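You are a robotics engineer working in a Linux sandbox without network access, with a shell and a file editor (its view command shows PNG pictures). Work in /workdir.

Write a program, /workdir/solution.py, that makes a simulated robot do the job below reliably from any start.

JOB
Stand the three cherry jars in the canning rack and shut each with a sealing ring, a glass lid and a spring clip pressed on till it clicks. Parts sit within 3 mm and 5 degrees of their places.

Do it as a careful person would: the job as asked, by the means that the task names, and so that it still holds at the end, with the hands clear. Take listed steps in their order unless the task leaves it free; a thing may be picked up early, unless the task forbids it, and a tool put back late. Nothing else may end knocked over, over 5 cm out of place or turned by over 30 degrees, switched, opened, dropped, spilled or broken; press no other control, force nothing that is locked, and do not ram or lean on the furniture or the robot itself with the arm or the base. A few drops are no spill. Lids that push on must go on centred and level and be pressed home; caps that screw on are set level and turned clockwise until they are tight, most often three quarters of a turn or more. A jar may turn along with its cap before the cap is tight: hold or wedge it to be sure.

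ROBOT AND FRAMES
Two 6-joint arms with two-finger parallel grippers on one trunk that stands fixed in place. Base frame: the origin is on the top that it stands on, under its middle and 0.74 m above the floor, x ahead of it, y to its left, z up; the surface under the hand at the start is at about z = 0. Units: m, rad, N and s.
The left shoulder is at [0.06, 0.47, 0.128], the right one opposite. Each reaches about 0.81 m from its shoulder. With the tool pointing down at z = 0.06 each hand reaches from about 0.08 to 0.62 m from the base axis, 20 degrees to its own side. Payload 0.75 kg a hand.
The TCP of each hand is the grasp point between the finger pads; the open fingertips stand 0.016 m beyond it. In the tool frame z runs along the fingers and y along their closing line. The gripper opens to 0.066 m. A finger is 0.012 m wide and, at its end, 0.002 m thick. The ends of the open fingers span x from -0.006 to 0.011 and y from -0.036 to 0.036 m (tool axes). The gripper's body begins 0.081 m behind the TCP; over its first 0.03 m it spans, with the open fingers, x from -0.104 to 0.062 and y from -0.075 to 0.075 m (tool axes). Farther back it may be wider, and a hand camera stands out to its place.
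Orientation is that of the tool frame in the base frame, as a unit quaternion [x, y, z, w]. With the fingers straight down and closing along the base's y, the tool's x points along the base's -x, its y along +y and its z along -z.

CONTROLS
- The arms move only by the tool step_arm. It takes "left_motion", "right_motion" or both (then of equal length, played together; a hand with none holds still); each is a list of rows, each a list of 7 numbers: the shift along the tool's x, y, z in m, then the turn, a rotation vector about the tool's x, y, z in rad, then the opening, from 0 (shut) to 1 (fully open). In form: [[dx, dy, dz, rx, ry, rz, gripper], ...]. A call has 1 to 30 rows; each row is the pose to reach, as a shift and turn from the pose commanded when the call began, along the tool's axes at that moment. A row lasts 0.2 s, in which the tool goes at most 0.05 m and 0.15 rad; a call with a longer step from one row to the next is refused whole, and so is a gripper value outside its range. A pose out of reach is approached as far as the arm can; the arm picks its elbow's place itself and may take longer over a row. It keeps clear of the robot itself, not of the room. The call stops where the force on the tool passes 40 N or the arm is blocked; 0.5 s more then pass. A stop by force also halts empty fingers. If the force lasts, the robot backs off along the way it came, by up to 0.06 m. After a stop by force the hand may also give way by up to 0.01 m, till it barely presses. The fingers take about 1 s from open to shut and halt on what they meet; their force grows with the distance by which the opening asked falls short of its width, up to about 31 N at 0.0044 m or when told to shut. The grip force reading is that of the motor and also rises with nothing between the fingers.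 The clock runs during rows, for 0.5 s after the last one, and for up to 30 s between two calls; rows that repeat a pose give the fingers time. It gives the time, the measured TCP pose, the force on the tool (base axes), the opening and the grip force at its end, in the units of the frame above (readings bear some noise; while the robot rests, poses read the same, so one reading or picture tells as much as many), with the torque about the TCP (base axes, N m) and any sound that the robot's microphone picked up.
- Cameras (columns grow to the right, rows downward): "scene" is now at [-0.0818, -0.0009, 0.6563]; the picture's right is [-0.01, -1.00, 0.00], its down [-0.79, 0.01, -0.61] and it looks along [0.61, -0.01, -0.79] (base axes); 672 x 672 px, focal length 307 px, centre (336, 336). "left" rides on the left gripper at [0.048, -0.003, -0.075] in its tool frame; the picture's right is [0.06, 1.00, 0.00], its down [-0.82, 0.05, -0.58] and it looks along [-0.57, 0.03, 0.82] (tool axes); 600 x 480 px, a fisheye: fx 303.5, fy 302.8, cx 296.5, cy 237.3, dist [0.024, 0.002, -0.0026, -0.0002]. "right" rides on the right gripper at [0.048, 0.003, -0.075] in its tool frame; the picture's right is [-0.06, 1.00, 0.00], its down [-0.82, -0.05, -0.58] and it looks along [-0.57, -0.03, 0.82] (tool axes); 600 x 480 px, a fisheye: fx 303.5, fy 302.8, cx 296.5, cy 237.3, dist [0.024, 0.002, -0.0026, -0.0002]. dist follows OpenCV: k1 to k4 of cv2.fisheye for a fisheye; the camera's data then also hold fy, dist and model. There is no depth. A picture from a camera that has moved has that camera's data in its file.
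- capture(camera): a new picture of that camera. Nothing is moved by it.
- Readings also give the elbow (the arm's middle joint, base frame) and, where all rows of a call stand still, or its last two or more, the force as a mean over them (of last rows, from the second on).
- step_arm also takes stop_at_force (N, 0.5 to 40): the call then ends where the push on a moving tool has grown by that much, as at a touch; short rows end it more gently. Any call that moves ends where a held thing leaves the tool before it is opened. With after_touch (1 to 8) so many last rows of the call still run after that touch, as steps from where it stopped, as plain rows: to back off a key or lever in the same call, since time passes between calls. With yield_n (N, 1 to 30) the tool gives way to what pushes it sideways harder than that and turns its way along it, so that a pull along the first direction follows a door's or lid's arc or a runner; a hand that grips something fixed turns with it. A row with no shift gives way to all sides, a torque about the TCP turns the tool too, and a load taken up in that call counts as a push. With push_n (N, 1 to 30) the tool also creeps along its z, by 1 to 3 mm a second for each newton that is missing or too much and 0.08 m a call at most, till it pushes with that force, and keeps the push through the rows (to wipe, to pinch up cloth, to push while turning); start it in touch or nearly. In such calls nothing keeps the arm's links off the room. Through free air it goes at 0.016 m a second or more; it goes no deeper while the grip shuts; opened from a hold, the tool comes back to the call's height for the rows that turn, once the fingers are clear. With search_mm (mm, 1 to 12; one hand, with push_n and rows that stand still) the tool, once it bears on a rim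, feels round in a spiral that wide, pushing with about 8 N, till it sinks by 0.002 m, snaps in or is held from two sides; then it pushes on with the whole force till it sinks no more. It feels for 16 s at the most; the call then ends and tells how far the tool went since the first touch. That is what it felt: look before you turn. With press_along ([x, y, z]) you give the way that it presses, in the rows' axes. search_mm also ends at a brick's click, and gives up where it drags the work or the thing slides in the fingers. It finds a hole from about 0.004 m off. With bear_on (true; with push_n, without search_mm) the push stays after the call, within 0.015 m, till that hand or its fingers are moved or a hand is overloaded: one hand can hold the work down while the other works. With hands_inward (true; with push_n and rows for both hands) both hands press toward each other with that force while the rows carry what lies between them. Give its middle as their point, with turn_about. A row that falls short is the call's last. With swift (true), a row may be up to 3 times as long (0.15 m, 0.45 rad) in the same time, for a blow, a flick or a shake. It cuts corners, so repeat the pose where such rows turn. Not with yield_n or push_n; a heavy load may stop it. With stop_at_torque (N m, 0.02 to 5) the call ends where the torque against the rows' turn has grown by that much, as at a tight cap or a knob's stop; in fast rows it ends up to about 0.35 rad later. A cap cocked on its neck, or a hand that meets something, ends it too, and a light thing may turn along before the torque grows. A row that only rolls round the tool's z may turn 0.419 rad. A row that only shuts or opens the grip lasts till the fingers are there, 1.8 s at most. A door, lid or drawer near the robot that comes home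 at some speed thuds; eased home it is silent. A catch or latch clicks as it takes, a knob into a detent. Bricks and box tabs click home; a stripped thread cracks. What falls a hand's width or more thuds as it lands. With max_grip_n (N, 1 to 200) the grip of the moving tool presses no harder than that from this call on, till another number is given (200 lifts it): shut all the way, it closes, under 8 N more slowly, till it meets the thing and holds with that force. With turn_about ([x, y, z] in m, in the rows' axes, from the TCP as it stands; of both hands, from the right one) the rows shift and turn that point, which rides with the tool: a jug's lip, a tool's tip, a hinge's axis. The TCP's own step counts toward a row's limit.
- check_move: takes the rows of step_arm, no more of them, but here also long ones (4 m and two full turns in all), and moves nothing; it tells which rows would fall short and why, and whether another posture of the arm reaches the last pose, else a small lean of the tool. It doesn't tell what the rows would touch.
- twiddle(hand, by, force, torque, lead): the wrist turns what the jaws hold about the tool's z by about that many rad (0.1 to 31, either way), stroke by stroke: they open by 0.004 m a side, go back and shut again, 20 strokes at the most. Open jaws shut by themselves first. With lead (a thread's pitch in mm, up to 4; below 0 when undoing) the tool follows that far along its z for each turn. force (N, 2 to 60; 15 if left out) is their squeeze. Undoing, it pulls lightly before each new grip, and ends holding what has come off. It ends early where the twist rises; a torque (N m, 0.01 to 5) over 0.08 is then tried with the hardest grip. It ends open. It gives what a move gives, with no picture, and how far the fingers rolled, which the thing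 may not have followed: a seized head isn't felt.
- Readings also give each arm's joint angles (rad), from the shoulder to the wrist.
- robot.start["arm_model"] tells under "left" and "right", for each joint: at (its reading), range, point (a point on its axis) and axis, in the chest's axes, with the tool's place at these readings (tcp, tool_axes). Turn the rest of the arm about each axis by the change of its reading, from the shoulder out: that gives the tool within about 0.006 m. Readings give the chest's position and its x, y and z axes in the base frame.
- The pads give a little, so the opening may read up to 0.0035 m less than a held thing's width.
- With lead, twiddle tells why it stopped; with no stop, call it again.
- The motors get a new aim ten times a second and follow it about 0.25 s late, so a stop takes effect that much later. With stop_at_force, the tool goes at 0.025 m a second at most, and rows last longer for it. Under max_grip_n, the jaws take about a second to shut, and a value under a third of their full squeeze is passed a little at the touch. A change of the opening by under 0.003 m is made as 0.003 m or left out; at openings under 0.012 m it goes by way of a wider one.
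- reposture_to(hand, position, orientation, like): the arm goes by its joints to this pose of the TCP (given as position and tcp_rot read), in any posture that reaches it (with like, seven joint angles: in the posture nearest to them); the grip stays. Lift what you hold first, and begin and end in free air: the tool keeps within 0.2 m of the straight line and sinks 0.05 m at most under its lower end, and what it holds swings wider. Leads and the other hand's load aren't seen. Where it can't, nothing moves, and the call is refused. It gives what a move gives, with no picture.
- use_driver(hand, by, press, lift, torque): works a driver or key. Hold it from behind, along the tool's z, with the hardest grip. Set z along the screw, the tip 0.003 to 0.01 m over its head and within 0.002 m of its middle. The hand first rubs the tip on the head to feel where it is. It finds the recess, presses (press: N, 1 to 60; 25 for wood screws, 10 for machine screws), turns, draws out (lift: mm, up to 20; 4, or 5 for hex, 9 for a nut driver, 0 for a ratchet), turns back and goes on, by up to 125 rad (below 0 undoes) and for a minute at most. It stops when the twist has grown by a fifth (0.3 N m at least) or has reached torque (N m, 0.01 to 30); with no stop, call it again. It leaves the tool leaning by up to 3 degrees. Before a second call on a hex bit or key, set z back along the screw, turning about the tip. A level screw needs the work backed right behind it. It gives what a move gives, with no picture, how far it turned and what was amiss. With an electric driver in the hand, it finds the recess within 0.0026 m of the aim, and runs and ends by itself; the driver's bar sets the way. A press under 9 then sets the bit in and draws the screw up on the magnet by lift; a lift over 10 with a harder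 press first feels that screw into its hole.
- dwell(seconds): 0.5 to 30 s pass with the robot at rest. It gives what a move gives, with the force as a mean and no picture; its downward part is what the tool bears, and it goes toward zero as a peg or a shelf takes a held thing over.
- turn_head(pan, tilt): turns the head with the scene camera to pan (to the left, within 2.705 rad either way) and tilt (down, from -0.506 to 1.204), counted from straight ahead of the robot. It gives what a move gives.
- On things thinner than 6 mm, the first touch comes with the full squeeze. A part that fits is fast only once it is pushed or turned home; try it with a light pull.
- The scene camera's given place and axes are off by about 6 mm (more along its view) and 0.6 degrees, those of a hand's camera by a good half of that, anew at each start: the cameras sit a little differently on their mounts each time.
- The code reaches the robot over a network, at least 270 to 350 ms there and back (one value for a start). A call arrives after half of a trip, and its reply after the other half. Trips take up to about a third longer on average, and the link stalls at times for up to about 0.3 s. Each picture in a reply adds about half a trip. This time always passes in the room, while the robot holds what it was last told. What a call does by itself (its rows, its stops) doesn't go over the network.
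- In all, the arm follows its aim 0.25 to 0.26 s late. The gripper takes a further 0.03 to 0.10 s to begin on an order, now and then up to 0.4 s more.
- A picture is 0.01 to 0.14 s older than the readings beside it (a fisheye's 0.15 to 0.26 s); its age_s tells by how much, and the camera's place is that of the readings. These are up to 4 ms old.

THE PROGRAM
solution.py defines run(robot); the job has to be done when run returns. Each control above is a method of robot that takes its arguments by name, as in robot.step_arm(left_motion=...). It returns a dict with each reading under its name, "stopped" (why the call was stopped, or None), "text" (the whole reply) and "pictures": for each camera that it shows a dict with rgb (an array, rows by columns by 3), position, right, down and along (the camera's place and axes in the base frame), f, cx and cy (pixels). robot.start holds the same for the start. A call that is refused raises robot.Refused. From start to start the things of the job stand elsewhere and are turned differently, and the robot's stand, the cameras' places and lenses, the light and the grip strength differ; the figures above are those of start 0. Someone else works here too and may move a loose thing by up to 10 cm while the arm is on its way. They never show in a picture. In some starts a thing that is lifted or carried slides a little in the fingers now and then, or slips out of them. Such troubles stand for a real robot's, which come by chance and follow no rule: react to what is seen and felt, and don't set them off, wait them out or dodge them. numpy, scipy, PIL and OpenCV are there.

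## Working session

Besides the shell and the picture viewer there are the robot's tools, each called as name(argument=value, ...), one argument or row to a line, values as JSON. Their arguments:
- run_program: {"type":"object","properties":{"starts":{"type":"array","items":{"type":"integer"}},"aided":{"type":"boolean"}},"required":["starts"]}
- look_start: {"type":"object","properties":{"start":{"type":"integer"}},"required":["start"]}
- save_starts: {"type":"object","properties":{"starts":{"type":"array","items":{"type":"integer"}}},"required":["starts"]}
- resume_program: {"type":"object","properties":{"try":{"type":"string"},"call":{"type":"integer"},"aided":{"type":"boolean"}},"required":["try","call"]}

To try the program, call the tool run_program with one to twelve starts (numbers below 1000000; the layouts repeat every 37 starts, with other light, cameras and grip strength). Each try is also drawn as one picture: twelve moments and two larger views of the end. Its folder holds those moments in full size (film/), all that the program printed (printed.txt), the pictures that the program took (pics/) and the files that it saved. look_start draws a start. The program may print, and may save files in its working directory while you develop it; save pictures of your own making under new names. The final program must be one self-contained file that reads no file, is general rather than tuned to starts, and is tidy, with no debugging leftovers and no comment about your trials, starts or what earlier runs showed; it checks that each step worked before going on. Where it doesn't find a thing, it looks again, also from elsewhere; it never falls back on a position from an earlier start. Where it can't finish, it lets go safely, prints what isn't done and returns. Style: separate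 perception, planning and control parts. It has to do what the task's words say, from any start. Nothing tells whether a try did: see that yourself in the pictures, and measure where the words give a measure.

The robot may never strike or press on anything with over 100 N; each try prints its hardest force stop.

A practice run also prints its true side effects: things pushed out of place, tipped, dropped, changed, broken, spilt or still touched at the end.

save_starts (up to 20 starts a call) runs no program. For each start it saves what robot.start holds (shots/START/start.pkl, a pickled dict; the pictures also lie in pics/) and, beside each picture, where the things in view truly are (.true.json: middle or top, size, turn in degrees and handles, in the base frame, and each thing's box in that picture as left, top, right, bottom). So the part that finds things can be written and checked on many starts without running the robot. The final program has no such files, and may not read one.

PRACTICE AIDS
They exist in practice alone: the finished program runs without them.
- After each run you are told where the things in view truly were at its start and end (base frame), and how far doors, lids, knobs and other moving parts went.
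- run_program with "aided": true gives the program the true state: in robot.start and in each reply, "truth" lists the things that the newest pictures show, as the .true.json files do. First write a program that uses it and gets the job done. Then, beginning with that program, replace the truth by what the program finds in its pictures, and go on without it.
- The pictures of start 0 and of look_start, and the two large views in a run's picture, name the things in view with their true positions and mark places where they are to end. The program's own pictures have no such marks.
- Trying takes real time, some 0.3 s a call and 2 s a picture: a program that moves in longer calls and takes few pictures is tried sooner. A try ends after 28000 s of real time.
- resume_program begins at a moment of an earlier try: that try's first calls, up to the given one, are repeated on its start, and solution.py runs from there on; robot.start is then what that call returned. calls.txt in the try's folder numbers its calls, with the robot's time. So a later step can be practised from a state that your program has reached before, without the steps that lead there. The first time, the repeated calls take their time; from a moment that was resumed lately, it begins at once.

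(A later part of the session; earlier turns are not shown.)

```bash
cd /workdir; cat dev/src/60_control* dev/src/70_workcell*
```

```text
# =====================================================================================
# Control
# =====================================================================================

class Link:
    """Calls to the robot; both arms learn from every reply, and all sounds are kept."""

    def __init__(self, robot):
        self.robot, self.start = robot, robot.start
        self.heard = []
        self.arms = {side: Arm(self, side) for side in SIDES}

    def call(self, control, **arguments):
        try:
            reply = getattr(self.robot, control)(**arguments)
        except self.robot.Refused as refusal:
            raise Trouble(f"{control} was refused: {refusal}") from None
        self.heard += [reply["heard"]] if reply.get("heard") else []
        for arm in self.arms.values():
            if arm.side + "_position" in reply:
                arm.read(reply)
        return reply

    def picture(self, camera):
        return self.call("capture", camera=camera)["pictures"][camera]

    def take_over(self):
        """Give both arms known aims; they have none at the start, nor after a stop of either."""
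        for arm in self.arms.values():
            arm.take_over()


class Arm:
    """Drives one arm, allowing for the sag and the friction of its soft joints."""

    STIFFNESS = np.array([140.0, 270.0, 240.0, 56.0, 108.0, 10.4])
    SAG = np.array([0.0, 0.0026, 0.002, 0.015, 0.012, 0.0])
    FRICTION = np.array([0.002, 0.006, 0.005, 0.0035, 0.0035, 0.0035])
    LOAD_FRICTION = np.array([0.0, 0.0011, 0.0004, 0.0, 0.002, 0.0])
    LEAST_MOVE = np.array([0.003, 0.002, 0.002, 0.001, 0.001, 0.002])
    ROW_SHIFT, ROW_TURN, MOST_ROWS = 0.048, 0.145, 30

    def __init__(self, link, side):
        self.link, self.side = link, side
        self.model = ArmModel(link.start, side)
        self.nominal = self.model.nominal
        self.opening = FULL_OPENING
        self.load, self.payload = None, 0.0
        self.aim, self.aim_known = None, False
        self.read(link.start)

    @property
    def tool(self):
        return self.model.tool(self.q)

    @property
    def holding(self):
        return abs(self.width - self.load.width) < min(0.004, 0.6 * self.load.width)

    def take(self, load):
        self.load, self.payload = load, JAR_MASS if load and load.thing.kind == "jar" else 0.0

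    def read(self, reply):
        """Take the joint angles that best agree with all the readings."""
        nominal, side = self.nominal, self.side
        coarse = np.array(reply[side + "_joint angles"])[nominal.JOINTS] * nominal.sign
        axes = Rotation.from_quat(reply[side + "_tcp_rot"]).as_matrix()

        def misfit(q):
            elbow, _, tool = nominal.chain(q)
            twist = tool[:3, :3].T @ axes
            return np.r_[(tool[:3, 3] - reply[side + "_position"]) / 1e-4,
                         (twist - twist.T)[[2, 0, 1], [1, 2, 0]] / 1.4e-3,
                         (elbow - reply[side + "_elbow"]) / 3e-4, (q - coarse) / 6e-4]

        value, slope = slopes(misfit, coarse, np.full(6, 1e-5))
        self.q = coarse - np.linalg.lstsq(slope, value, rcond=None)[0]
        self.width = reply[side + "_gripper_width"]

    def _balanced(self, q):
        """The joint command that just bears the weight of arm and payload at q."""
        own = self.nominal.gravity(q)
        return q - self.SAG * own - (self.nominal.gravity(q, self.payload) - own) / self.STIFFNESS

    def _friction(self, q):
        return self.FRICTION + self.LOAD_FRICTION * np.abs(self.nominal.gravity(q, self.payload))

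    def _commands(self, path):
        """Joint commands that lead through a path, each joint pulled on by its friction."""
        going, last, commands = np.zeros(6), self.q, []
        idle = np.abs(np.subtract(path, self.q)).max(0) < self.LEAST_MOVE
        for q in path:
            going, last = np.clip(going + (q - last) / self.LEAST_MOVE, -1, 1), q
            commands.append(np.where(idle, self._balanced(self.q), self._balanced(q) + going * self._friction(q)))
        return np.array(commands)

    def take_over(self):
        """Give the arm a known aim where it stands."""
        command = self._balanced(self.q)
        self.aim = self.nominal.forward(command)
        try:
            self.link.call("reposture_to", hand=self.side, position=self.aim[:3, 3].tolist(),
                           orientation=Rotation.from_matrix(self.aim[:3, :3]).as_quat().tolist(),
                           like=np.insert(command * self.nominal.sign, 2, 0.0).tolist())
            self.aim_known = True
        except Trouble:
            self.aim_known = False

    def _send(self, aims, **options):
        """Play aims of the tool as rows, with rows between them where they lie far apart."""
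        rows, last = [], self.aim
        for aim in aims:
            count = int(max(norm(aim[:3, 3] - last[:3, 3]) / self.ROW_SHIFT,
                            norm(to_rotvec(inv(last) @ aim)) / self.ROW_TURN)) + 1
            rows += [blend(last, aim, (k + 1) / count) for k in range(count)]
            last = aim
        for first in range(0, len(rows), self.MOST_ROWS):
            chunk = rows[first:first + self.MOST_ROWS]
            steps = inv(self.aim) @ np.array(chunk)
            motion = np.c_[steps[:, :3, 3], to_rotvec(steps), np.full(len(chunk), self.opening / FULL_OPENING)]
            reply = self.link.call("step_arm", **{self.side + "_motion": motion.tolist()}, **options)
            self.aim = chunk[-1]
            why = reply["stopped"] or next((reply[key] for key in reply if "out of reach" in key), None)
            if why:
                self.link.take_over()
                raise Trouble(f"the {self.side} arm was stopped: {why}")

    def play(self, path, bias=0.0):
        """Go through joint angles, one set a row."""
        self._send(self.nominal.forward(self._commands(path) + bias))

    def timed(self, corners, pace):
        """Rows along a path in joint space that start and end gently; pace is in metres a row."""
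        dense = np.concatenate([corners[:1]] + [
            np.linspace(a, b, int(np.abs(b - a).max() / 0.04) + 2)[1:] for a, b in zip(corners, corners[1:])])
        tools = self.nominal.forward(dense)
        lengths = np.maximum(norm(np.diff(tools[:, :3, 3], axis=0), axis=1),
                             norm(to_rotvec(inv(tools[:-1]) @ tools[1:]), axis=1) / 3.2)
        along = np.r_[0, np.cumsum(lengths + 1e-9)]
        count = max(2, int(np.ceil(along[-1] / pace)) + 1)
        speeds = np.minimum(1, np.minimum(np.arange(count) + 0.7, count - np.arange(count) - 0.3) / 1.7)
        marks = along[-1] * np.cumsum(speeds) / speeds.sum()
        return np.transpose([np.interp(marks, along, joint) for joint in dense.T])

    def travel(self, corners, pace=0.04):
        """Follow a path through free air."""
        if not self.aim_known:
            self.take_over()
        self.play(self.timed(np.asarray(corners), pace))
        if norm(self.tool[:3, 3] - self.model.tool(corners[-1])[:3, 3]) > 0.02:
            self.take_over()
            raise Trouble(f"the {self.side} arm fell short of its goal")

    def straight(self, start, goal, pace):
        """Joint angles, one set a row, along a straight line between two tool poses."""
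        length = max(norm(goal[:3, 3] - start[:3, 3]), norm(to_rotvec(inv(start) @ goal)) / 3.2)
        count = max(1, int(np.ceil(length / pace - 1e-6)))
        path = self.model.joints(np.array([blend(start, goal, (k + 1) / count) for k in range(count)]))
        if not np.all((path > self.nominal.low) & (path < self.nominal.high)):
            raise Trouble(f"a pose is out of the {self.side} arm's reach")
        return list(path)

    def shift(self, step, pace=0.006):
        """Move the tool along a straight line without turning it."""
        path = self.straight(self.tool, shifted(self.tool, step), pace)
        self.play(path + path[-1:] * 2)

    def miss(self, goal, point):
        """How far a point of the hand is from where it would be with the tool at goal."""
        return apply(self.tool, point) - apply(goal, point)

    def _turns(self, point, step, first):
        """Turns of the joints from first on that move a point of the hand by step and turn the hand least.

        A step of two numbers leaves the point's height free.
        """
        levers = self.nominal.levers(self.q, apply(self.nominal.forward(self.q), point))[first:, :len(step)]
        slope = np.r_[levers.T, 0.03 * self.nominal.axes(self.q)[1][first:].T]
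        return np.r_[np.zeros(first), np.linalg.lstsq(slope, np.r_[step, 0, 0, 0], rcond=None)[0]]

    def settle(self, goal, point, within=0.001):
        """Come down on to a pose in free air, again and again till a point of the hand is there."""
        q, above, bias = self.model.joints(goal), shifted(goal, 0.012 * Z), np.zeros(6)
        for _ in range(3):
            self.play(self.straight(self.tool, above, 0.012) + self.straight(above, goal, 0.004) + [q] * 2, bias)
            if norm(self.miss(goal, point) * (1, 1, 0.6)) < 0.003 and norm(to_rotvec(inv(goal) @ self.tool)) < 0.025:
                break
            bias += 0.7 * np.clip(q - self.q, -0.02, 0.02) * (0, 1, 1, 0, 1, 0)
        return self.trim(goal, point, within)

    def trim(self, goal, point, within):
        """Take out a small level miss with the wrist alone, which backs off to come in at an even pace."""
        rising = self.nominal.levers(self.q, apply(self.nominal.forward(self.q), point))[:, 2]
        back = np.where(rising > 0, 1, -1) * (0, 0, 0, 1, 1, 0)
        bias, upper = -back * self._friction(self.q), self._balanced(self.q)[:3]
        for attempt in range(8):
            miss = self.miss(goal, point)
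            if norm(miss[:2]) < within * (1 + attempt / 12):
                break
            q = self.q + self._turns(point, -miss[:2], 3)
            command = np.r_[upper, self._balanced(q)[3:]]
            self._send(self.nominal.forward(command + [0.016 * back, 0.006 * back, bias, bias]))
            bias = bias + (q - self.q) * np.abs(back) * max(0.3, 0.7 / (attempt + 1))
        return self.miss(goal, point)

    def lower(self, goal, point, within=0.001, up=Z):
        """Bring a point of the hand down to where it is with the tool at goal; returns the height left.

        The last millimetres are left to elbow and wrist, as the shoulder moves in jerks.
        """
        left = self.miss(goal, point) @ up
        for _ in range(3):
            if left < within:
                break
            if left > 0.006:
                self.shift(-self.miss(goal, point), 0.004)
            else:
                self.play(self.q + np.outer((0.35, 0.7, 1, 1, 1), self._turns(point, -self.miss(goal, point), 2)))
            before, left = left, self.miss(goal, point) @ up
            if left > before - 0.0005:
                break
        return left

    def rest(self):
        """Aim at where the arm stands, so that no joint is left straining against its friction."""
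        self._send([self.nominal.forward(self._balanced(self.q))] * 2)

    def grip(self, width, force=200):
        """Set the opening and wait for the fingers."""
        self.opening = float(np.clip(width, 0.0, FULL_OPENING))
        self._send([self.aim] * 3, max_grip_n=force)

    def press(self, force):
        """Push down with the fingertips on what they touch."""
        levers = self.nominal.levers(self.q, apply(self.nominal.forward(self.q), TIP))
        self._send([self.nominal.forward(self._balanced(self.q) - force * levers[:, 2] / self.STIFFNESS)] * 4)

    def look(self):
        """A picture of the hand's camera with the arm at rest."""
        self.rest()
        view = View(self.link.picture(self.side), self.model.camera(self.q))
        view.tool = self.tool
        self.hide(view, (-1, 1))
        view.clear[view.clear.shape[0] * 5 // 6:] = 0.0
        return view

    def hide(self, view, signs):
        """Leave out of a view what the fingers on these sides of the tool cover."""
        fingers = np.r_[finger_points(self.width), [(-0.06, y, -0.06) for y in (-0.08, 0.08)]]
        for sign in signs:
            view.hide(apply(self.tool, fingers[fingers[:, 1] * sign >= 0]))


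@dataclass
class Load:
    """A thing in a hand, its pose in the tool frame, and the opening at which it was gripped."""
    thing: Thing
    grasp: Grasp
    hold: np.ndarray
    width: float


class Workcell:
    """Both arms among the things that are known: moves through free air, and looks."""

    def __init__(self, robot):
        self.link = Link(robot)
        self.arms = self.link.arms
        self.models = {side: arm.model for side, arm in self.arms.items()}
        self.fixtures = robot_fixtures([arm.nominal.shoulder for arm in self.arms.values()])
        self.world = World()
        self.unexplored = [Box(pose(), (1.0, 1.0, 0.1)), Box(pose(X), (0.52, 1.0, 0.2))]
        self.parked = set()

    def other(self, arm):
        return next(other for other in self.arms.values() if other is not arm)

    def obstacles(self, without=None):
        shapes, missing = self.world.shapes(without) + self.fixtures + self.unexplored, self.world.missing
        if missing is not None:
            height = JAR_HEIGHT if missing.kind == "jar" else 0.04
            shapes.append(Drum(pose(missing.position * (1, 1, 0)), 0.14, 0.0, height))
        return shapes

    def planner(self, arm, without=None):
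        other, load = self.other(arm), arm.load
        shapes = self.obstacles(without) + arm_shapes(other.model, other.q)
        if load is None:
            return Planner(arm.model, shapes, arm.opening)
        return Planner(arm.model, shapes, arm.width, apply(load.hold, HULLS[load.thing.kind]))

    def go(self, arm, q, without=None):
        """Move to joint angles along a free path."""
        if q is None or not np.isfinite(q).all():
            raise Trouble(f"the {arm.side} arm can't get to where it is needed")
        self.parked.discard(arm)
        arm.travel(self.planner(arm, without).route(arm.q, q), 0.04 if arm.load is None else 0.028)

    def park(self, arm):
        if arm not in self.parked:
            shoulder = arm.nominal.shoulder
            outward = 0.5 * np.sign(shoulder[1])
            self.go(arm, arm.model.joints(
                pose(shoulder * (1, 1, 0) + 0.22 * heading(outward) + 0.28 * Z, tool_axes(outward))))
            self.parked.add(arm)

    def open_hand(self, arm):
        """Take the fingers out of the camera's way, if there is room for that."""
        if arm.opening < FULL_OPENING and Planner(arm.model, self.obstacles()).clearance(arm.q)[0] > 0.005:
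            arm.grip(FULL_OPENING)

    def free_arm(self, side):
        """The arm of that side, with the other one out of its way."""
        self.park(self.other(self.arms[side]))
        return self.arms[side]

    def nearest_side(self, point):
        """The arm for a look at a point: the one that is out already, unless it is far from it."""
        return min(SIDES, key=lambda side: norm(point - self.arms[side].nominal.shoulder)
                   + 0.15 * (self.arms[side] in self.parked))

    def look(self, arm, target):
        """A picture from where the hand is; near the rack it also tells where the rack stands."""
        view = arm.look()
        if self.world.on_rack(target):
            view.rack = locate_rack(view, self.world.rack)
            if view.rack is not None:
                self.world.furniture["rack"] = view.rack
        return view

    def look_at(self, arm, target, distance, seen=(), **wishes):
        """Go and take a picture of target, from another side than the views in seen."""
        planner, eyes = self.planner(arm), [view.eye for view in seen]
        postures = (plan_view(planner, arm.q, target, distance + more, eyes, **wishes) for more in (0.0, 0.05, 0.12))
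        self.go(arm, next((q for q in postures if q is not None), None))
        return self.look(arm, target)

    def withdraw(self):
        """Take both hands clear of everything."""
        for arm in self.arms.values():
            self.park(arm)

    def overview(self):
        """A picture of the whole table from the head, with both arms out of the way."""
        self.withdraw()
        self.link.call("turn_head", pan=0.0, tilt=0.95)
        picture = self.link.picture("scene")
        return View(picture, given_camera(picture))
```

```bash
cd /workdir; cat dev/src/80_scout*
```

```text
# =====================================================================================
# The job
# =====================================================================================

class Scout:
    """Learns the arms' errors and finds the things, and finds them again when they have moved."""

    TABLE = ((0.0, -0.68), (0.7, 0.68))
    SPOTS = ((0.22, 0.53), (0.44, 0.52), (0.5, 0.28), (0.44, 0.06), (0.18, 0.06), (0.09, 0.22), (0.26, 0.3))
    STAGGERS = (0.04, -0.04, 0.0, 0.08, -0.08)
    CALIBRATION_VIEWS = 7
    # Ways of looking at things.
    CLOSE_BY, FROM_ABOVE = {"distance": 0.17}, {"distance": 0.3, "slant": 0.0}
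    BETWEEN_JARS = {"distance": 0.21, "slant": 0.0, "berth": 0.04, "apart": 0.35}
    LIKELY = {"jar": 0.15, "ring": 0.22, "lid": 0.22, "clip": 0.24}
    CERTAIN = {"jar": 0.25, "ring": 0.3, "lid": 0.28, "clip": 0.3}
    # How far off its seat a part may be measured: sideways, in height and in tilt.
    LIMITS = {"jar": (0.003, 0.003, rad(4)), "ring": (0.0015, 0.0013, rad(2.2)),
              "lid": (0.002, 0.002, rad(3.5)), "clip": (0.0022, 0.005, rad(8))}

    def __init__(self, cell):
        self.cell, self.world = cell, cell.world
        self.fruitless = Counter()

    def explore(self):
        """Learn the arms' errors at the rack, then look over the whole table for the parts."""
        for _ in range(3):
            self.take_overview()
            if self.calibrate():
                break
        else:
            raise Trouble("the hand cameras don't make out the rack")
        views, plans = self.survey(self.table_spots(0.0))
        self.measure_furniture(views)
        found = {kind: self.candidates(kind, views, plans, 3, []) for kind in SEATS}
        found["jar"] = distinct(found["jar"] + [Thing("jar", jar.frame, jar.score / 2) for jar in self.world.loose])
        self.world.loose = [thing for things in found.values() for thing in things[:3]]
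        self.cell.unexplored = []

    def take_overview(self):
        """Find the furniture and the jars roughly."""
        view = self.cell.overview()
        for name in ("rack", "ring board", "clip board", "pot", "leaflet"):
            found = find(name, [view], [Plan(*self.TABLE, 0.004)], 1)
            if found and found[0].score > 0.25:
                self.world.furniture[name] = found[0].frame
        if "rack" not in self.world.furniture:
            raise Trouble("the rack is not to be seen")
        self.world.loose = [jar for jar in find("jar", [view], [Plan(*self.TABLE, 0.002)], 3)[:3]
                            if jar.score > self.LIKELY["jar"]]
        self.cell.unexplored = [Box(pose(), (1.0, 1.0, 0.03 if len(self.world.loose) == 3 else JAR_HEIGHT))]

    def calibrate(self):
        """Look at the rack's holes from many postures; tells whether one model fits all the views."""
        calibration = Calibration(self.cell.models, self.world.rack)
        for side in SIDES:
            arm, used = self.cell.free_arm(side), 0
            lens = View(self.cell.link.start["pictures"][side], pose())
            postures = rack_viewpoints(self.cell.planner(arm), calibration.rack[:3, 3], 60)
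            for _ in range(2 * self.CALIBRATION_VIEWS):
                gains = [calibration.gain(side, q, lens) - travel(arm.q, q) for q in postures]
                self.cell.go(arm, postures.pop(np.argmax(gains)))
                view = arm.look()
                match = match_holes(view, calibration.rack, *((0.04, 0.125, 0.09) if used < 2 else (0.02, 0.05, 0.03)))
                if match is not None:
                    used += 1
                    if calibration.add(side, arm.q, view, *match[:2]) > 1.0:
                        return False
                    self.world.furniture["rack"] = calibration.rack
                if used == self.CALIBRATION_VIEWS:
                    break
            else:
                return False
        return True

    def table_spots(self, stagger):
        """Points that cover the table, each with the arm that is to look at it."""
        return [(side, np.array([x + stagger, sign * (y + stagger), 0.0]))
                for side, sign in (("right", -1), ("left", 1)) for x, y in self.SPOTS]

    def survey(self, spots, wishes=FROM_ABOVE):
        """Views of those spots that can be looked at, and the plans that they cover."""
        views, plans = [], []
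        for side, spot in spots:
            with suppress(Trouble):
                self.cell.open_hand(self.cell.arms[side])
                views.append(self.cell.look_at(self.cell.free_arm(side), spot, **wishes))
                plans.append(Plan.around(spot, 0.17, 0.0015))
        if not views:
            raise Trouble("the hands can't look round")
        return views, plans

    def measure_furniture(self, views):
        """Make the places of the furniture exact, with a look of their own for the tall things."""
        furniture = self.world.furniture
        for name in sorted(furniture.keys() - {"rack"}):
            centre = furniture[name][:3, 3]
            good = best_views(views, centre, 4)
            if name in ("pot", "leaflet"):
                front = centre - (POT_RADIUS * X if name == "pot" else 0.0)
                good = [self.cell.look_at(self.cell.free_arm(self.cell.nearest_side(front)), front, 0.33, along=X)]
            found = place(place(Thing(name, furniture[name]), good, 0.012, 8), good, 0.002) if good else None
            if found and found.score > 0.2:
                furniture[name] = found.frame

    def possible(self, thing):
        """Whether a thing is clear of the robot, the pot and the leaflet, parts of which can look like it."""
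        barred = self.cell.fixtures + [shape for name in self.world.furniture.keys() & {"pot", "leaflet"}
                                       for shape in furniture_shapes(name, self.world.furniture[name])]
        return min(shape.distance(middle(thing)) for shape in barred) > 0.008

    def candidates(self, kind, views, plans, count, known):
        """Likely things of a kind in the views, other than those known; best first."""
        taken = [thing.position for thing in known if thing.kind == kind or kind == "lid"]
        if kind == "lid":
            taken += list(apply(self.world.rack, CUPS))
        else:
            taken += [self.world.part(kind, cup).position
                      for cup, stack in enumerate(self.world.stacks) if kind in stack]
        return [thing for thing in find(kind, views, plans, count + len(taken))
                if thing.score > self.LIKELY[kind] and self.possible(thing)
                and all(norm((thing.position - other)[:2]) > 0.025 for other in taken)]

    def fallen(self, kind, views, plan, without=None):
        """Likely things of a kind that lie anyhow on a plan, other than those known; best first."""
        taken = [middle(thing) for thing in self.world.things(without) if thing.kind == kind]
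        return [thing for thing in find_fallen(kind, views, plan, self.world, without)
                if thing.score > 0.75 * self.LIKELY[kind] and self.possible(thing)
                and (middle(thing)[2] < 0.07 or self.world.on_rack(thing.position))
                and all(norm(middle(thing) - other) > 0.024 for other in taken)]

    def certain(self, thing):
        """Whether a thing scores well enough; a lid that is not upright shows fewer of its lines."""
        return thing.score > self.CERTAIN[thing.kind] - 0.04 * (thing.kind == "lid" and not at_rest(thing))

    def inspect(self, thing, side):
        """Measure a loose thing from close by; returns the views, or None if it is not there."""
        arm, views, wishes = self.cell.free_arm(side), [], self.CLOSE_BY
        if thing in self.world.lodged():
            wishes = self.BETWEEN_JARS
            self.cell.open_hand(arm)
        for _ in range(4):
            views.append(self.cell.look_at(arm, middle(thing), seen=views, **wishes))
            if len(views) > 1 + thing.guessed:
                found = self.measure(thing, views)
                if self.certain(found):
                    # What turns up well away from where it was expected is looked at again there.
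                    thing.guessed = norm((middle(found) - middle(thing))[:2]) > 0.025
                    thing.frame, thing.score = found.frame, found.score
                    if not thing.guessed:
                        return views
        return None

    def measure(self, thing, views):
        """The thing as the views show it, at or near the place where it is taken to be."""
        align_views(views, self.world.rack)
        kind, same = thing.kind, self.fitted(thing, views)
        if not thing.guessed and same.score > 1.3 * self.CERTAIN[kind]:
            return same
        plan = Plan.around(middle(thing), 0.04, 0.001)
        others = [other for other in self.world.loose if other is not thing]
        guesses = [Thing(kind, self.world.seat(kind, cup) @ spin) for cup in self.world.seats_near(thing, 0.04)
                   for spin in about_z(9 if kind == "clip" else 1)]
        guesses += self.fallen(kind, views, plan, thing)[:1]
        guesses += self.candidates(kind, views, [plan] * len(views), 1, others)[:1]
        if thing in self.world.lodged():
            guesses += find_lodged(kind, views, plan, self.world, thing)[:1]
        options = ([] if thing.guessed else [same]) + [self.fitted(guess, views) for guess in guesses]
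        ground = Ground(self.world, plan, thing)
        return max(options, key=lambda option: option.score - ground.doubt(kind, option.frame[None])[0],
                   default=Thing(kind, thing.frame))

    def fitted(self, thing, views):
        """A thing put where it fits the views best, and scored."""
        cup = self.world.cup_under(thing)
        state = "gone" if cup is None else ring_state(self.world.part("ring", cup), views)
        if state != "gone":
            # The ring shows more plainly than the glass over it, so the lid is known by veiling the ring.
            return Thing("lid", self.world.seat("lid", cup), 0.5 * (state == "veiled"))
        views = self.prepared(thing, views)
        rough = self.adjusted(place(thing, views, 0.002, 9), views)
        return max(self.adjusted(place(rough, views, 0.001, 7), views), rough, key=by_score)

    def prepared(self, thing, views):
        """The views without what would mislead about a thing that lies among the jars."""
        lodged = thing.kind != "jar" and self.world.on_plate(middle(thing))
        return [plate_only(view, self.world, thing.kind) if lodged else view for view in views]

    def adjusted(self, thing, views):
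        """What a fit of round lines gets wrong, put right: a ring's tab, and a lid that sinks into its jar."""
        if thing.kind == "ring":
            return with_tab(thing, views)
        cup = self.world.cup_under(Thing(thing.kind, shifted(thing.frame, 0.015 * Z)), 0.015)
        if cup is None:
            return thing
        rim = apply(thing.frame, LID_RADIUS * spokes(12) + LID_PLUG * Z)
        sunk = self.world.seat("lid", cup)[2, 3] + LID_PLUG - rim[:, 2].min()
        frame = shifted(thing.frame, max(sunk, 0.0) * Z)
        return Thing("lid", frame, rating(look_of(thing), frame, views))

    def confirm(self, arm, thing, views):
        """Take a last look at a thing that the hand is poised over."""
        views = views + [self.cell.look(arm, thing.position)]
        cup = self.world.cup_under(thing)
        if cup is not None:
            # Taking the lid a little high keeps the fingertips off its ring.
            thing.frame = shifted(self.world.seat("lid", cup), 0.002 * Z)
            return
        align_views(views, self.world.rack)
        views = self.prepared(thing, views)
        seen = self.adjusted(place(thing, views, 0.001), views)
        score, share = likeness(look_of(seen), seen.frame, views[-1])
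        if share > 0.3 and score < 0.4 * thing.score:
            raise Trouble("it has moved")
        thing.frame = seen.frame

    def sits(self, arm, thing, cup):
        """Look whether a part that was just let go sits as it should."""
        views = [self.cell.look(arm, thing.position)]
        if thing.kind in ("jar", "lid"):
            thing.frame = self.world.seat(thing.kind, cup)
        for _ in range(2):
            views.append(self.cell.look_at(arm, middle(thing), 0.17, views, slant=0.6))
            seen = self.measure(thing, views)
            if seen.score > self.LIKELY[thing.kind]:
                thing.frame = seen.frame
                off = inv(self.world.seat(thing.kind, cup)) @ seen.frame
                errors = norm(off[:2, 3]), abs(off[2, 3]), angle_between(off[:3, 2], Z)
                if np.less(errors, self.LIMITS[thing.kind]).all():
                    return thing.kind != "lid" or ring_state(self.world.part("ring", cup), views) == "veiled"
        return False

    def check_top(self, cup, views):
        """Make sure that the ring or lid on top in a cup is still there; if not, it is missing from now on."""
        ring, kind = self.world.part("ring", cup), list(self.world.stacks[cup])[-1]
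        if kind == "lid":
            there = ring_state(ring, views) == "veiled"
        else:
            seen = place(ring, views, 0.001, 3)
            score = max(likeness(LOOKS["ring"], seen.frame, view)[0] for view in views)
            there = score > self.LIKELY["ring"] and norm((seen.position - ring.position)[:2]) < 0.003
        if not there:
            self.world.missing = self.world.unstack(cup)
            raise Trouble(f"the {kind} under it is no longer in its place")

    def search(self, kind):
        """Find a thing that is missing, and count it among the loose ones."""
        try:
            for thing in self.hints(kind) if self.fruitless[kind] < len(self.STAGGERS) else []:
                thing.guessed = True
                self.world.loose.append(thing)
                with suppress(Trouble):
                    if self.inspect(thing, self.cell.nearest_side(thing.position)):
                        return thing
                self.world.loose.remove(thing)
        finally:
            self.world.missing = None
        self.fruitless[kind] += 1
        raise Trouble(f"no {kind} is to be found")

    def hints(self, kind):
        """Guesses at a missing thing, sought first where it is likeliest to be."""
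        last, searches = self.world.missing, [self.on_table, self.among_jars]
        if last is not None:
            yield from (Thing(kind, self.world.seat(kind, cup)) for cup in self.world.seats_near(last, 0.06))
            yield from self.near(last)
            if self.world.on_rack(last.position, 0.1):
                searches.reverse()
        for search in searches:
            yield from search(kind)

    def near(self, last):
        """Guesses at a thing round the place where it was last."""
        side, foot = self.cell.nearest_side(last.position), last.position * (1, 1, 0)
        views, plans = self.survey([(side, foot + 0.05 * step) for step in spokes(3)])
        align_views(views, self.world.rack)
        return distinct(self.candidates(last.kind, views, plans, 2, self.world.loose)
                        + self.fallen(last.kind, views, Plan.around(foot, 0.14, 0.005)))[:3]

    def among_jars(self, kind):
        """Guesses at a small part down on the rack's plate."""
        if kind == "jar":
            return []
        gaps = apply(self.world.rack, 0.055 * heading(HANDLES) + CUP_TOP * Z)
        views, _ = self.survey([(self.cell.nearest_side(gap), gap) for gap in gaps], self.BETWEEN_JARS)
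        align_views(views, self.world.rack)
        found = find_lodged(kind, views, Plan.around(self.world.rack[:3, 3], 0.1, 0.005), self.world)
        return [thing for thing in found if thing.score > 0.85 * self.LIKELY[kind]][:2]

    def on_table(self, kind):
        """Guesses at a thing anywhere on the table, from other places each time that none was right."""
        views, plans = self.survey(self.table_spots(self.STAGGERS[self.fruitless[kind]]))
        found = self.candidates(kind, views, plans, 2, self.world.loose)
        for view, plan in zip(views, plans):
            found += self.fallen(kind, best_views(views, np.r_[plan.xy.mean((0, 1)), 0.0], 3) or [view], plan)
        return distinct(found)[:4]

    def find_rack(self, arm):
        """Look at the rack from above, wherever within a hand's width it has gone."""
        views = []
        for _ in range(2):
            views.append(self.cell.look_at(arm, self.world.rack[:3, 3], 0.3, views))
            if views[-1].rack is not None:
                return
            for guess in find("rack", views[-1:], [Plan.around(self.world.rack[:3, 3], 0.14, 0.002)], 1)[:1]:
                swing = wrap(bearing(guess.frame[:, 0]) - bearing(self.world.rack[:, 0]), 2 * np.pi / 3)
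                rack = locate_rack(views[-1], flat_pose(*guess.position, bearing(self.world.rack[:, 0]) + swing))
                if rack is not None:
                    self.world.furniture["rack"] = rack
                    return
        raise Trouble("the rack is not to be found")
```

```bash
cd /workdir; cat dev/src/90_job*
```

```text
class Job:
    """Puts the parts in their places one by one, and checks each."""

    MOST_TRIES = 15
    LIFT = 0.025
    # The heights above its seat at which a part is centred on the way down; at the last it is let go.
    STOPS = {"jar": (0.026, 0.0), "ring": (0.009, 0.0045), "lid": (0.014, 0.003), "clip": (0.032, 0.012, 0.0025)}
    PRESSES = (14, 20, 25, 29, 32, 35)

    def __init__(self, robot):
        self.cell = Workcell(robot)
        self.world = self.cell.world
        self.scout = Scout(self.cell)
        self.current = None

    @property
    def clicked(self):
        return "snap" in self.cell.link.heard

    def do(self):
        """Go on till no step is left that is worth another try."""
        self.cell.link.take_over()
        self.scout.explore()
        tries = Counter()
        while True:
            steps = self.open_steps()
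            name = next((name for name in steps if tries[name] < self.MOST_TRIES), None)
            if name is None:
                return
            tries[name] += 1
            try:
                self.let_go()
                if self.world.missing is None:
                    steps[name]()
                else:
                    self.recover(self.world.missing.kind)
            except MISHAPS as trouble:
                print(f"{name}: {trouble}")

    def open_steps(self):
        """What can be worked on next, by name: fallen parts, jars, rings, lids, then clips, the far ones first."""
        steps = {f"{thing.kind} among the jars": partial(self.dislodge, thing) for thing in self.world.lodged()}
        for height, kind in enumerate(SEATS):
            shoulder = self.cell.arms["left" if kind in ("jar", "clip") else "right"].nominal.shoulder
            for cup in np.argsort(-norm(apply(self.world.rack, CUPS) - shoulder, axis=1)):
                if len(self.world.stacks[cup]) == height:
                    steps[f"{kind} for cup {cup + 1}"] = partial(self.advance, kind, cup)
        return steps

    def advance(self, kind, cup):
        """Bring a part one move nearer to being fast in its place."""
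        if all(thing.kind != kind for thing in self.world.loose):
            self.recover(kind)
            return
        if self.current not in self.world.loose or self.current.kind != kind or len(self.current.failed) > 3:
            self.current = self.choose(kind)
        self.bring(self.current, cup)

    def dislodge(self, thing):
        """Take a fallen part off the rack, but before it the topmost of the things that are in its way."""
        top = max([thing] + [other for other in self.world.loose if self.world.on_rack(middle(other), 0.0)],
                  key=lambda other: middle(other)[2])
        if top in self.world.lodged():
            cup = plan_room(self.cell.models, self.world, self.cell.fixtures, top)
            if cup is not None:
                top = self.world.unstack(cup)
                self.world.loose.append(top)
        self.bring(top, None)

    def bring(self, thing, cup):
        """Make one move with a thing towards its seat in a cup or, with no cup, towards the table."""
        move, views = self.prepare(thing, cup)
        arm = self.cell.free_arm(move.side)
        self.pick(arm, thing, move, views)
        if move.final and cup is not None:
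            self.seat(arm, cup, move)
        else:
            self.set_down(arm, move.goal)

    def recover(self, kind):
        """Find a missing part; one that has fallen squarely on to a seat may stay there."""
        self.current = thing = self.scout.search(kind)
        for cup in self.world.seats_near(thing, 0.004):
            self.accept(self.cell.free_arm(self.cell.nearest_side(thing.position)), thing, cup)

    def choose(self, kind):
        """The loose thing of a kind to go on with: one that is on the rack, else the easiest to pick up."""
        def price(thing):
            picks = Handling(self.cell.models, self.cell.obstacles(thing), kind).picks(thing)
            risk = 0.4 * len(thing.failed) - thing.score
            return min(least(picks), 9.0) + risk - 5 * self.world.on_rack(thing.position)

        return min((thing for thing in self.world.loose if thing.kind == kind), key=price)

    def plan(self, thing, cup):
        """The next move with a thing; where nothing else will do, the fingers may graze what is round it."""
        handlings = [Handling(self.cell.models, self.cell.obstacles(thing), thing.kind, graze) for graze in GRAZES]
        if cup is None:
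            goals = handlings[0].clearings(thing)
        else:
            goals = plan_seatings(self.cell.models, self.world, self.cell.fixtures, thing.kind, cup, thing)
        moves = (handling.plan(thing, goals) for handling in handlings)
        return next((move for move in moves if move.side is not None), Move())

    def prepare(self, thing, cup):
        """Measure a thing and plan its next move."""
        views = self.scout.inspect(thing, self.plan(thing, cup).side or self.cell.nearest_side(thing.position))
        if views is None:
            self.world.loose.remove(thing)
            self.world.missing = thing
            raise Trouble("it is not where it was seen")
        move = self.plan(thing, cup)
        if move.side is None:
            self.current = None
            raise Trouble("there is no way to move it")
        return move, views

    def pick(self, arm, thing, move, views):
        """Grip a thing as the move has it, and lift it."""
        grasp, spin = move.grasp, inv(thing.frame) @ move.source
        planned, entry = move.source @ grasp.tool, move.source[:3, :3] @ grasp.entry
        thing.failed += (planned[:3, :3],)
        arm.grip(grasp.opening)
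        self.cell.go(arm, arm.model.joints(shifted(planned, entry + APPROACH * Z)))
        self.scout.confirm(arm, thing, views)
        thing.frame = thing.frame @ spin
        goal, up = thing.frame @ grasp.tool, unit(entry)
        arm.settle(shifted(goal, entry), TIP)
        if arm.lower(goal, TIP, up=up) > 0.003:
            arm.shift(entry)
            raise Trouble("the fingers don't get down round it")
        hold = inv(arm.tool) @ thing.frame
        arm.grip(0.0, grasp.force)
        if abs(arm.width - grasp.width) > min(0.003, 0.6 * grasp.width):
            thing.guessed = True
            arm.grip(grasp.opening)
            arm.shift(entry)
            raise Trouble("the fingers did not close on it as they should")
        self.world.loose.remove(thing)
        arm.take(Load(thing, grasp, centred(hold, grasp), arm.width))
        arm.shift(self.LIFT * unit(up + Z))
        self.check_hold(arm)
        thing.failed = ()

    def check_hold(self, arm, views=()):
        """Make sure that the thing is still held, and see how it sits in the fingers now."""
        load = arm.load
        if not arm.holding:
            raise Trouble("it has slipped out of the fingers")
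        if views:
            seen = place_held(Thing(load.thing.kind, arm.tool @ load.hold), views, arm.tool)
            if seen.score > self.scout.LIKELY[seen.kind]:
                load.hold = inv(arm.tool) @ seen.frame

    def carry(self, arm, goal, height):
        """Bring the held thing above a goal, keeping to the pose that it is to have there."""
        self.cell.go(arm, arm.model.joints(shifted(goal, height * Z) @ inv(arm.load.hold)))

    def set_down(self, arm, goal):
        """Lay the held thing on the table."""
        kind = arm.load.thing.kind
        self.carry(arm, goal, HEADROOM[kind])
        self.check_hold(arm, [self.cell.look(arm, goal[:3, 3])])
        tool, point = goal @ inv(arm.load.hold), arm.load.hold[:3, 3]
        arm.settle(shifted(tool, 0.012 * Z), point, 0.003)
        arm.lower(tool, point, 0.002)
        self.release(arm)

    def release(self, arm):
        """Open the fingers and lift them clear; the thing counts as loose there, or as missing if it had gone."""
        load = arm.load
        load.thing.frame = arm.tool @ load.hold
        if arm.holding:
            self.world.loose.append(load.thing)
        else:
            self.world.missing = load.thing
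        arm.take(None)
        arm.grip(load.grasp.opening)
        closing = arm.tool[:3, 1]
        arm.shift(HEADROOM[load.thing.kind] * unit(Z - closing[2] * closing))
        if self.world.missing is load.thing:
            raise Trouble("it has fallen")

    def seat(self, arm, cup, move):
        """Put the held part on its seat."""
        thing, kind = arm.load.thing, arm.load.thing.kind
        spin = flat_pose(0, 0, 0, bearing((inv(self.world.seat(kind, cup)) @ move.goal)[:, 0]))
        for _ in range(3):
            self.carry(arm, self.world.seat(kind, cup) @ spin, HEADROOM[kind])
            self.cell.link.heard.clear()
            if self.aim(arm, cup) and self.insert(arm, self.world.seat(kind, cup) @ spin):
                self.release(arm)
                self.accept(arm, thing, cup)
                return
        raise Trouble("it does not go down on to its seat")

    def aim(self, arm, cup):
        """Above a seat, see where rack and held part are; tells whether the seat is still below."""
        kind, helper = arm.load.thing.kind, self.cell.other(arm)
        seat = self.world.seat(kind, cup)[:3, 3]
        views = []
        if kind != "ring":
            held = apply(arm.tool @ arm.load.hold, HULLS[kind].mean(0))
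            views.append(self.cell.look_at(helper, held - 0.01 * Z, 0.19, slant=0.85, along=arm.tool[:3, 1]))
            arm.hide(views[0], [np.sign((views[0].eye - held) @ arm.tool[:3, 1])])
        views.append(self.cell.look(arm, seat))
        if kind == "ring":
            jar = place_under_ring(self.world.part("jar", cup), views[0])
            if jar.score > self.scout.CERTAIN["jar"]:
                self.world.stacks[cup]["jar"] = inv(self.world.rack) @ jar.frame
                views[0].rack = self.world.rack
        if all(view.rack is None for view in views):
            self.scout.find_rack(helper)
        align_views(views, self.world.rack)
        self.check_hold(arm, views)
        self.cell.park(helper)
        if norm(self.world.seat(kind, cup)[:3, 3] - seat) > 0.006:
            return False
        if kind in ("lid", "clip"):
            self.scout.check_top(cup, views)
        return True

    def insert(self, arm, goal):
        """Lower the held part on to a goal; if it does not get there, lift it again and say so."""
        kind, hold = arm.load.thing.kind, arm.load.hold
        tool, point = goal @ inv(hold), hold[:3, 3]
        arm.settle(shifted(tool, self.STOPS[kind][0] * Z), point)
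        for height in self.STOPS[kind][1:]:
            left = arm.lower(shifted(tool, height * Z), point, 0.0025 if kind in ("jar", "lid") else 0.001)
            self.check_hold(arm)
            if left > 0.004:
                arm.shift((HEADROOM[kind] - height - left) * Z)
                return False
        if kind == "ring":
            arm.trim(tool, point, 0.0004)
        elif kind != "clip":
            arm.rest()
        return True

    def press(self, part, forces):
        """Press on a part with shut fingers, harder and harder till it clicks; returns how much too high it stays."""
        side, tool = plan_press(self.cell.models, self.cell.obstacles(), part)
        arm, before = self.cell.free_arm(side), self.world.rack
        arm.grip(0.0, 10)
        self.cell.go(arm, arm.model.joints(shifted(tool, 0.03 * Z)))
        self.cell.look(arm, part.position)
        tool = self.world.rack @ inv(before) @ tool
        try:
            arm.settle(shifted(tool, 0.009 * Z), TIP)
            arm.lower(shifted(tool, -0.003 * Z), TIP)
            for force in forces:
                if not self.clicked:
                    arm.press(force)
        except Trouble as trouble:
            print(f"While pressing on the {part.kind}: {trouble}")
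        excess = arm.miss(tool, TIP)[2]
        arm.shift(0.03 * Z)
        return excess

    def accept(self, arm, thing, cup):
        """Count a part as being in its place if it is seen to sit there and stands the test of a press."""
        if not self.scout.sits(arm, thing, cup):
            raise Trouble("it does not sit as it should")
        if thing.kind == "lid" and abs(self.press(thing, (8,))) > 0.003:
            raise Trouble("it does not lie flat on its ring")
        if thing.kind == "clip":
            self.press(thing, self.PRESSES)
            if not self.clicked:
                raise Trouble("it has not clicked")
        self.world.loose.remove(thing)
        self.world.stacks[cup][thing.kind] = inv(self.world.rack) @ thing.frame

    def let_go(self):
        """Set down what is still held, and lift the hands clear."""
        for arm in self.cell.arms.values():
            if arm.load is not None and arm.holding:
                self.set_aside(arm)
            if arm.load is not None:
                self.release(arm)
            if self.cell.planner(arm).clearance(arm.q)[0] < 0.01:
                with suppress(Trouble):
                    arm.shift(0.04 * Z)

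    def set_aside(self, arm):
        """Lay the held thing on a free spot or, failing that, back where it was."""
        load = arm.load
        handling = Handling(self.cell.models, self.cell.obstacles(), load.thing.kind)
        for rest in RESTS[load.thing.kind][::-1 if load.thing.kind == "clip" else 1]:
            stages = handling.stages(rest)
            away = norm(stages[:, :2, 3] - arm.tool[:2, 3], axis=1)
            releases = handling.releases(stages, away, rest.tilts)
            for _, goal in handling.landings([(arm.side, load.grasp)], *releases).values():
                with suppress(Trouble):
                    self.set_down(arm, goal)
                if arm.load is None or not arm.holding:
                    return
        self.set_down(arm, load.thing.frame)

    def undone(self):
        return [f"{kind} for cup {cup + 1}"
                for cup, stack in enumerate(self.world.stacks) for kind in SEATS if kind not in stack]


def run(robot):
    job = Job(robot)
    for step in (job.do, job.let_go, job.cell.withdraw):
        try:
            step()
        except MISHAPS as trouble:
            print(f"Gave up: {trouble}")
    undone = job.undone()
    print("Not done: " + "; ".join(undone) if undone else "All three jars are in the rack and shut.")
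```

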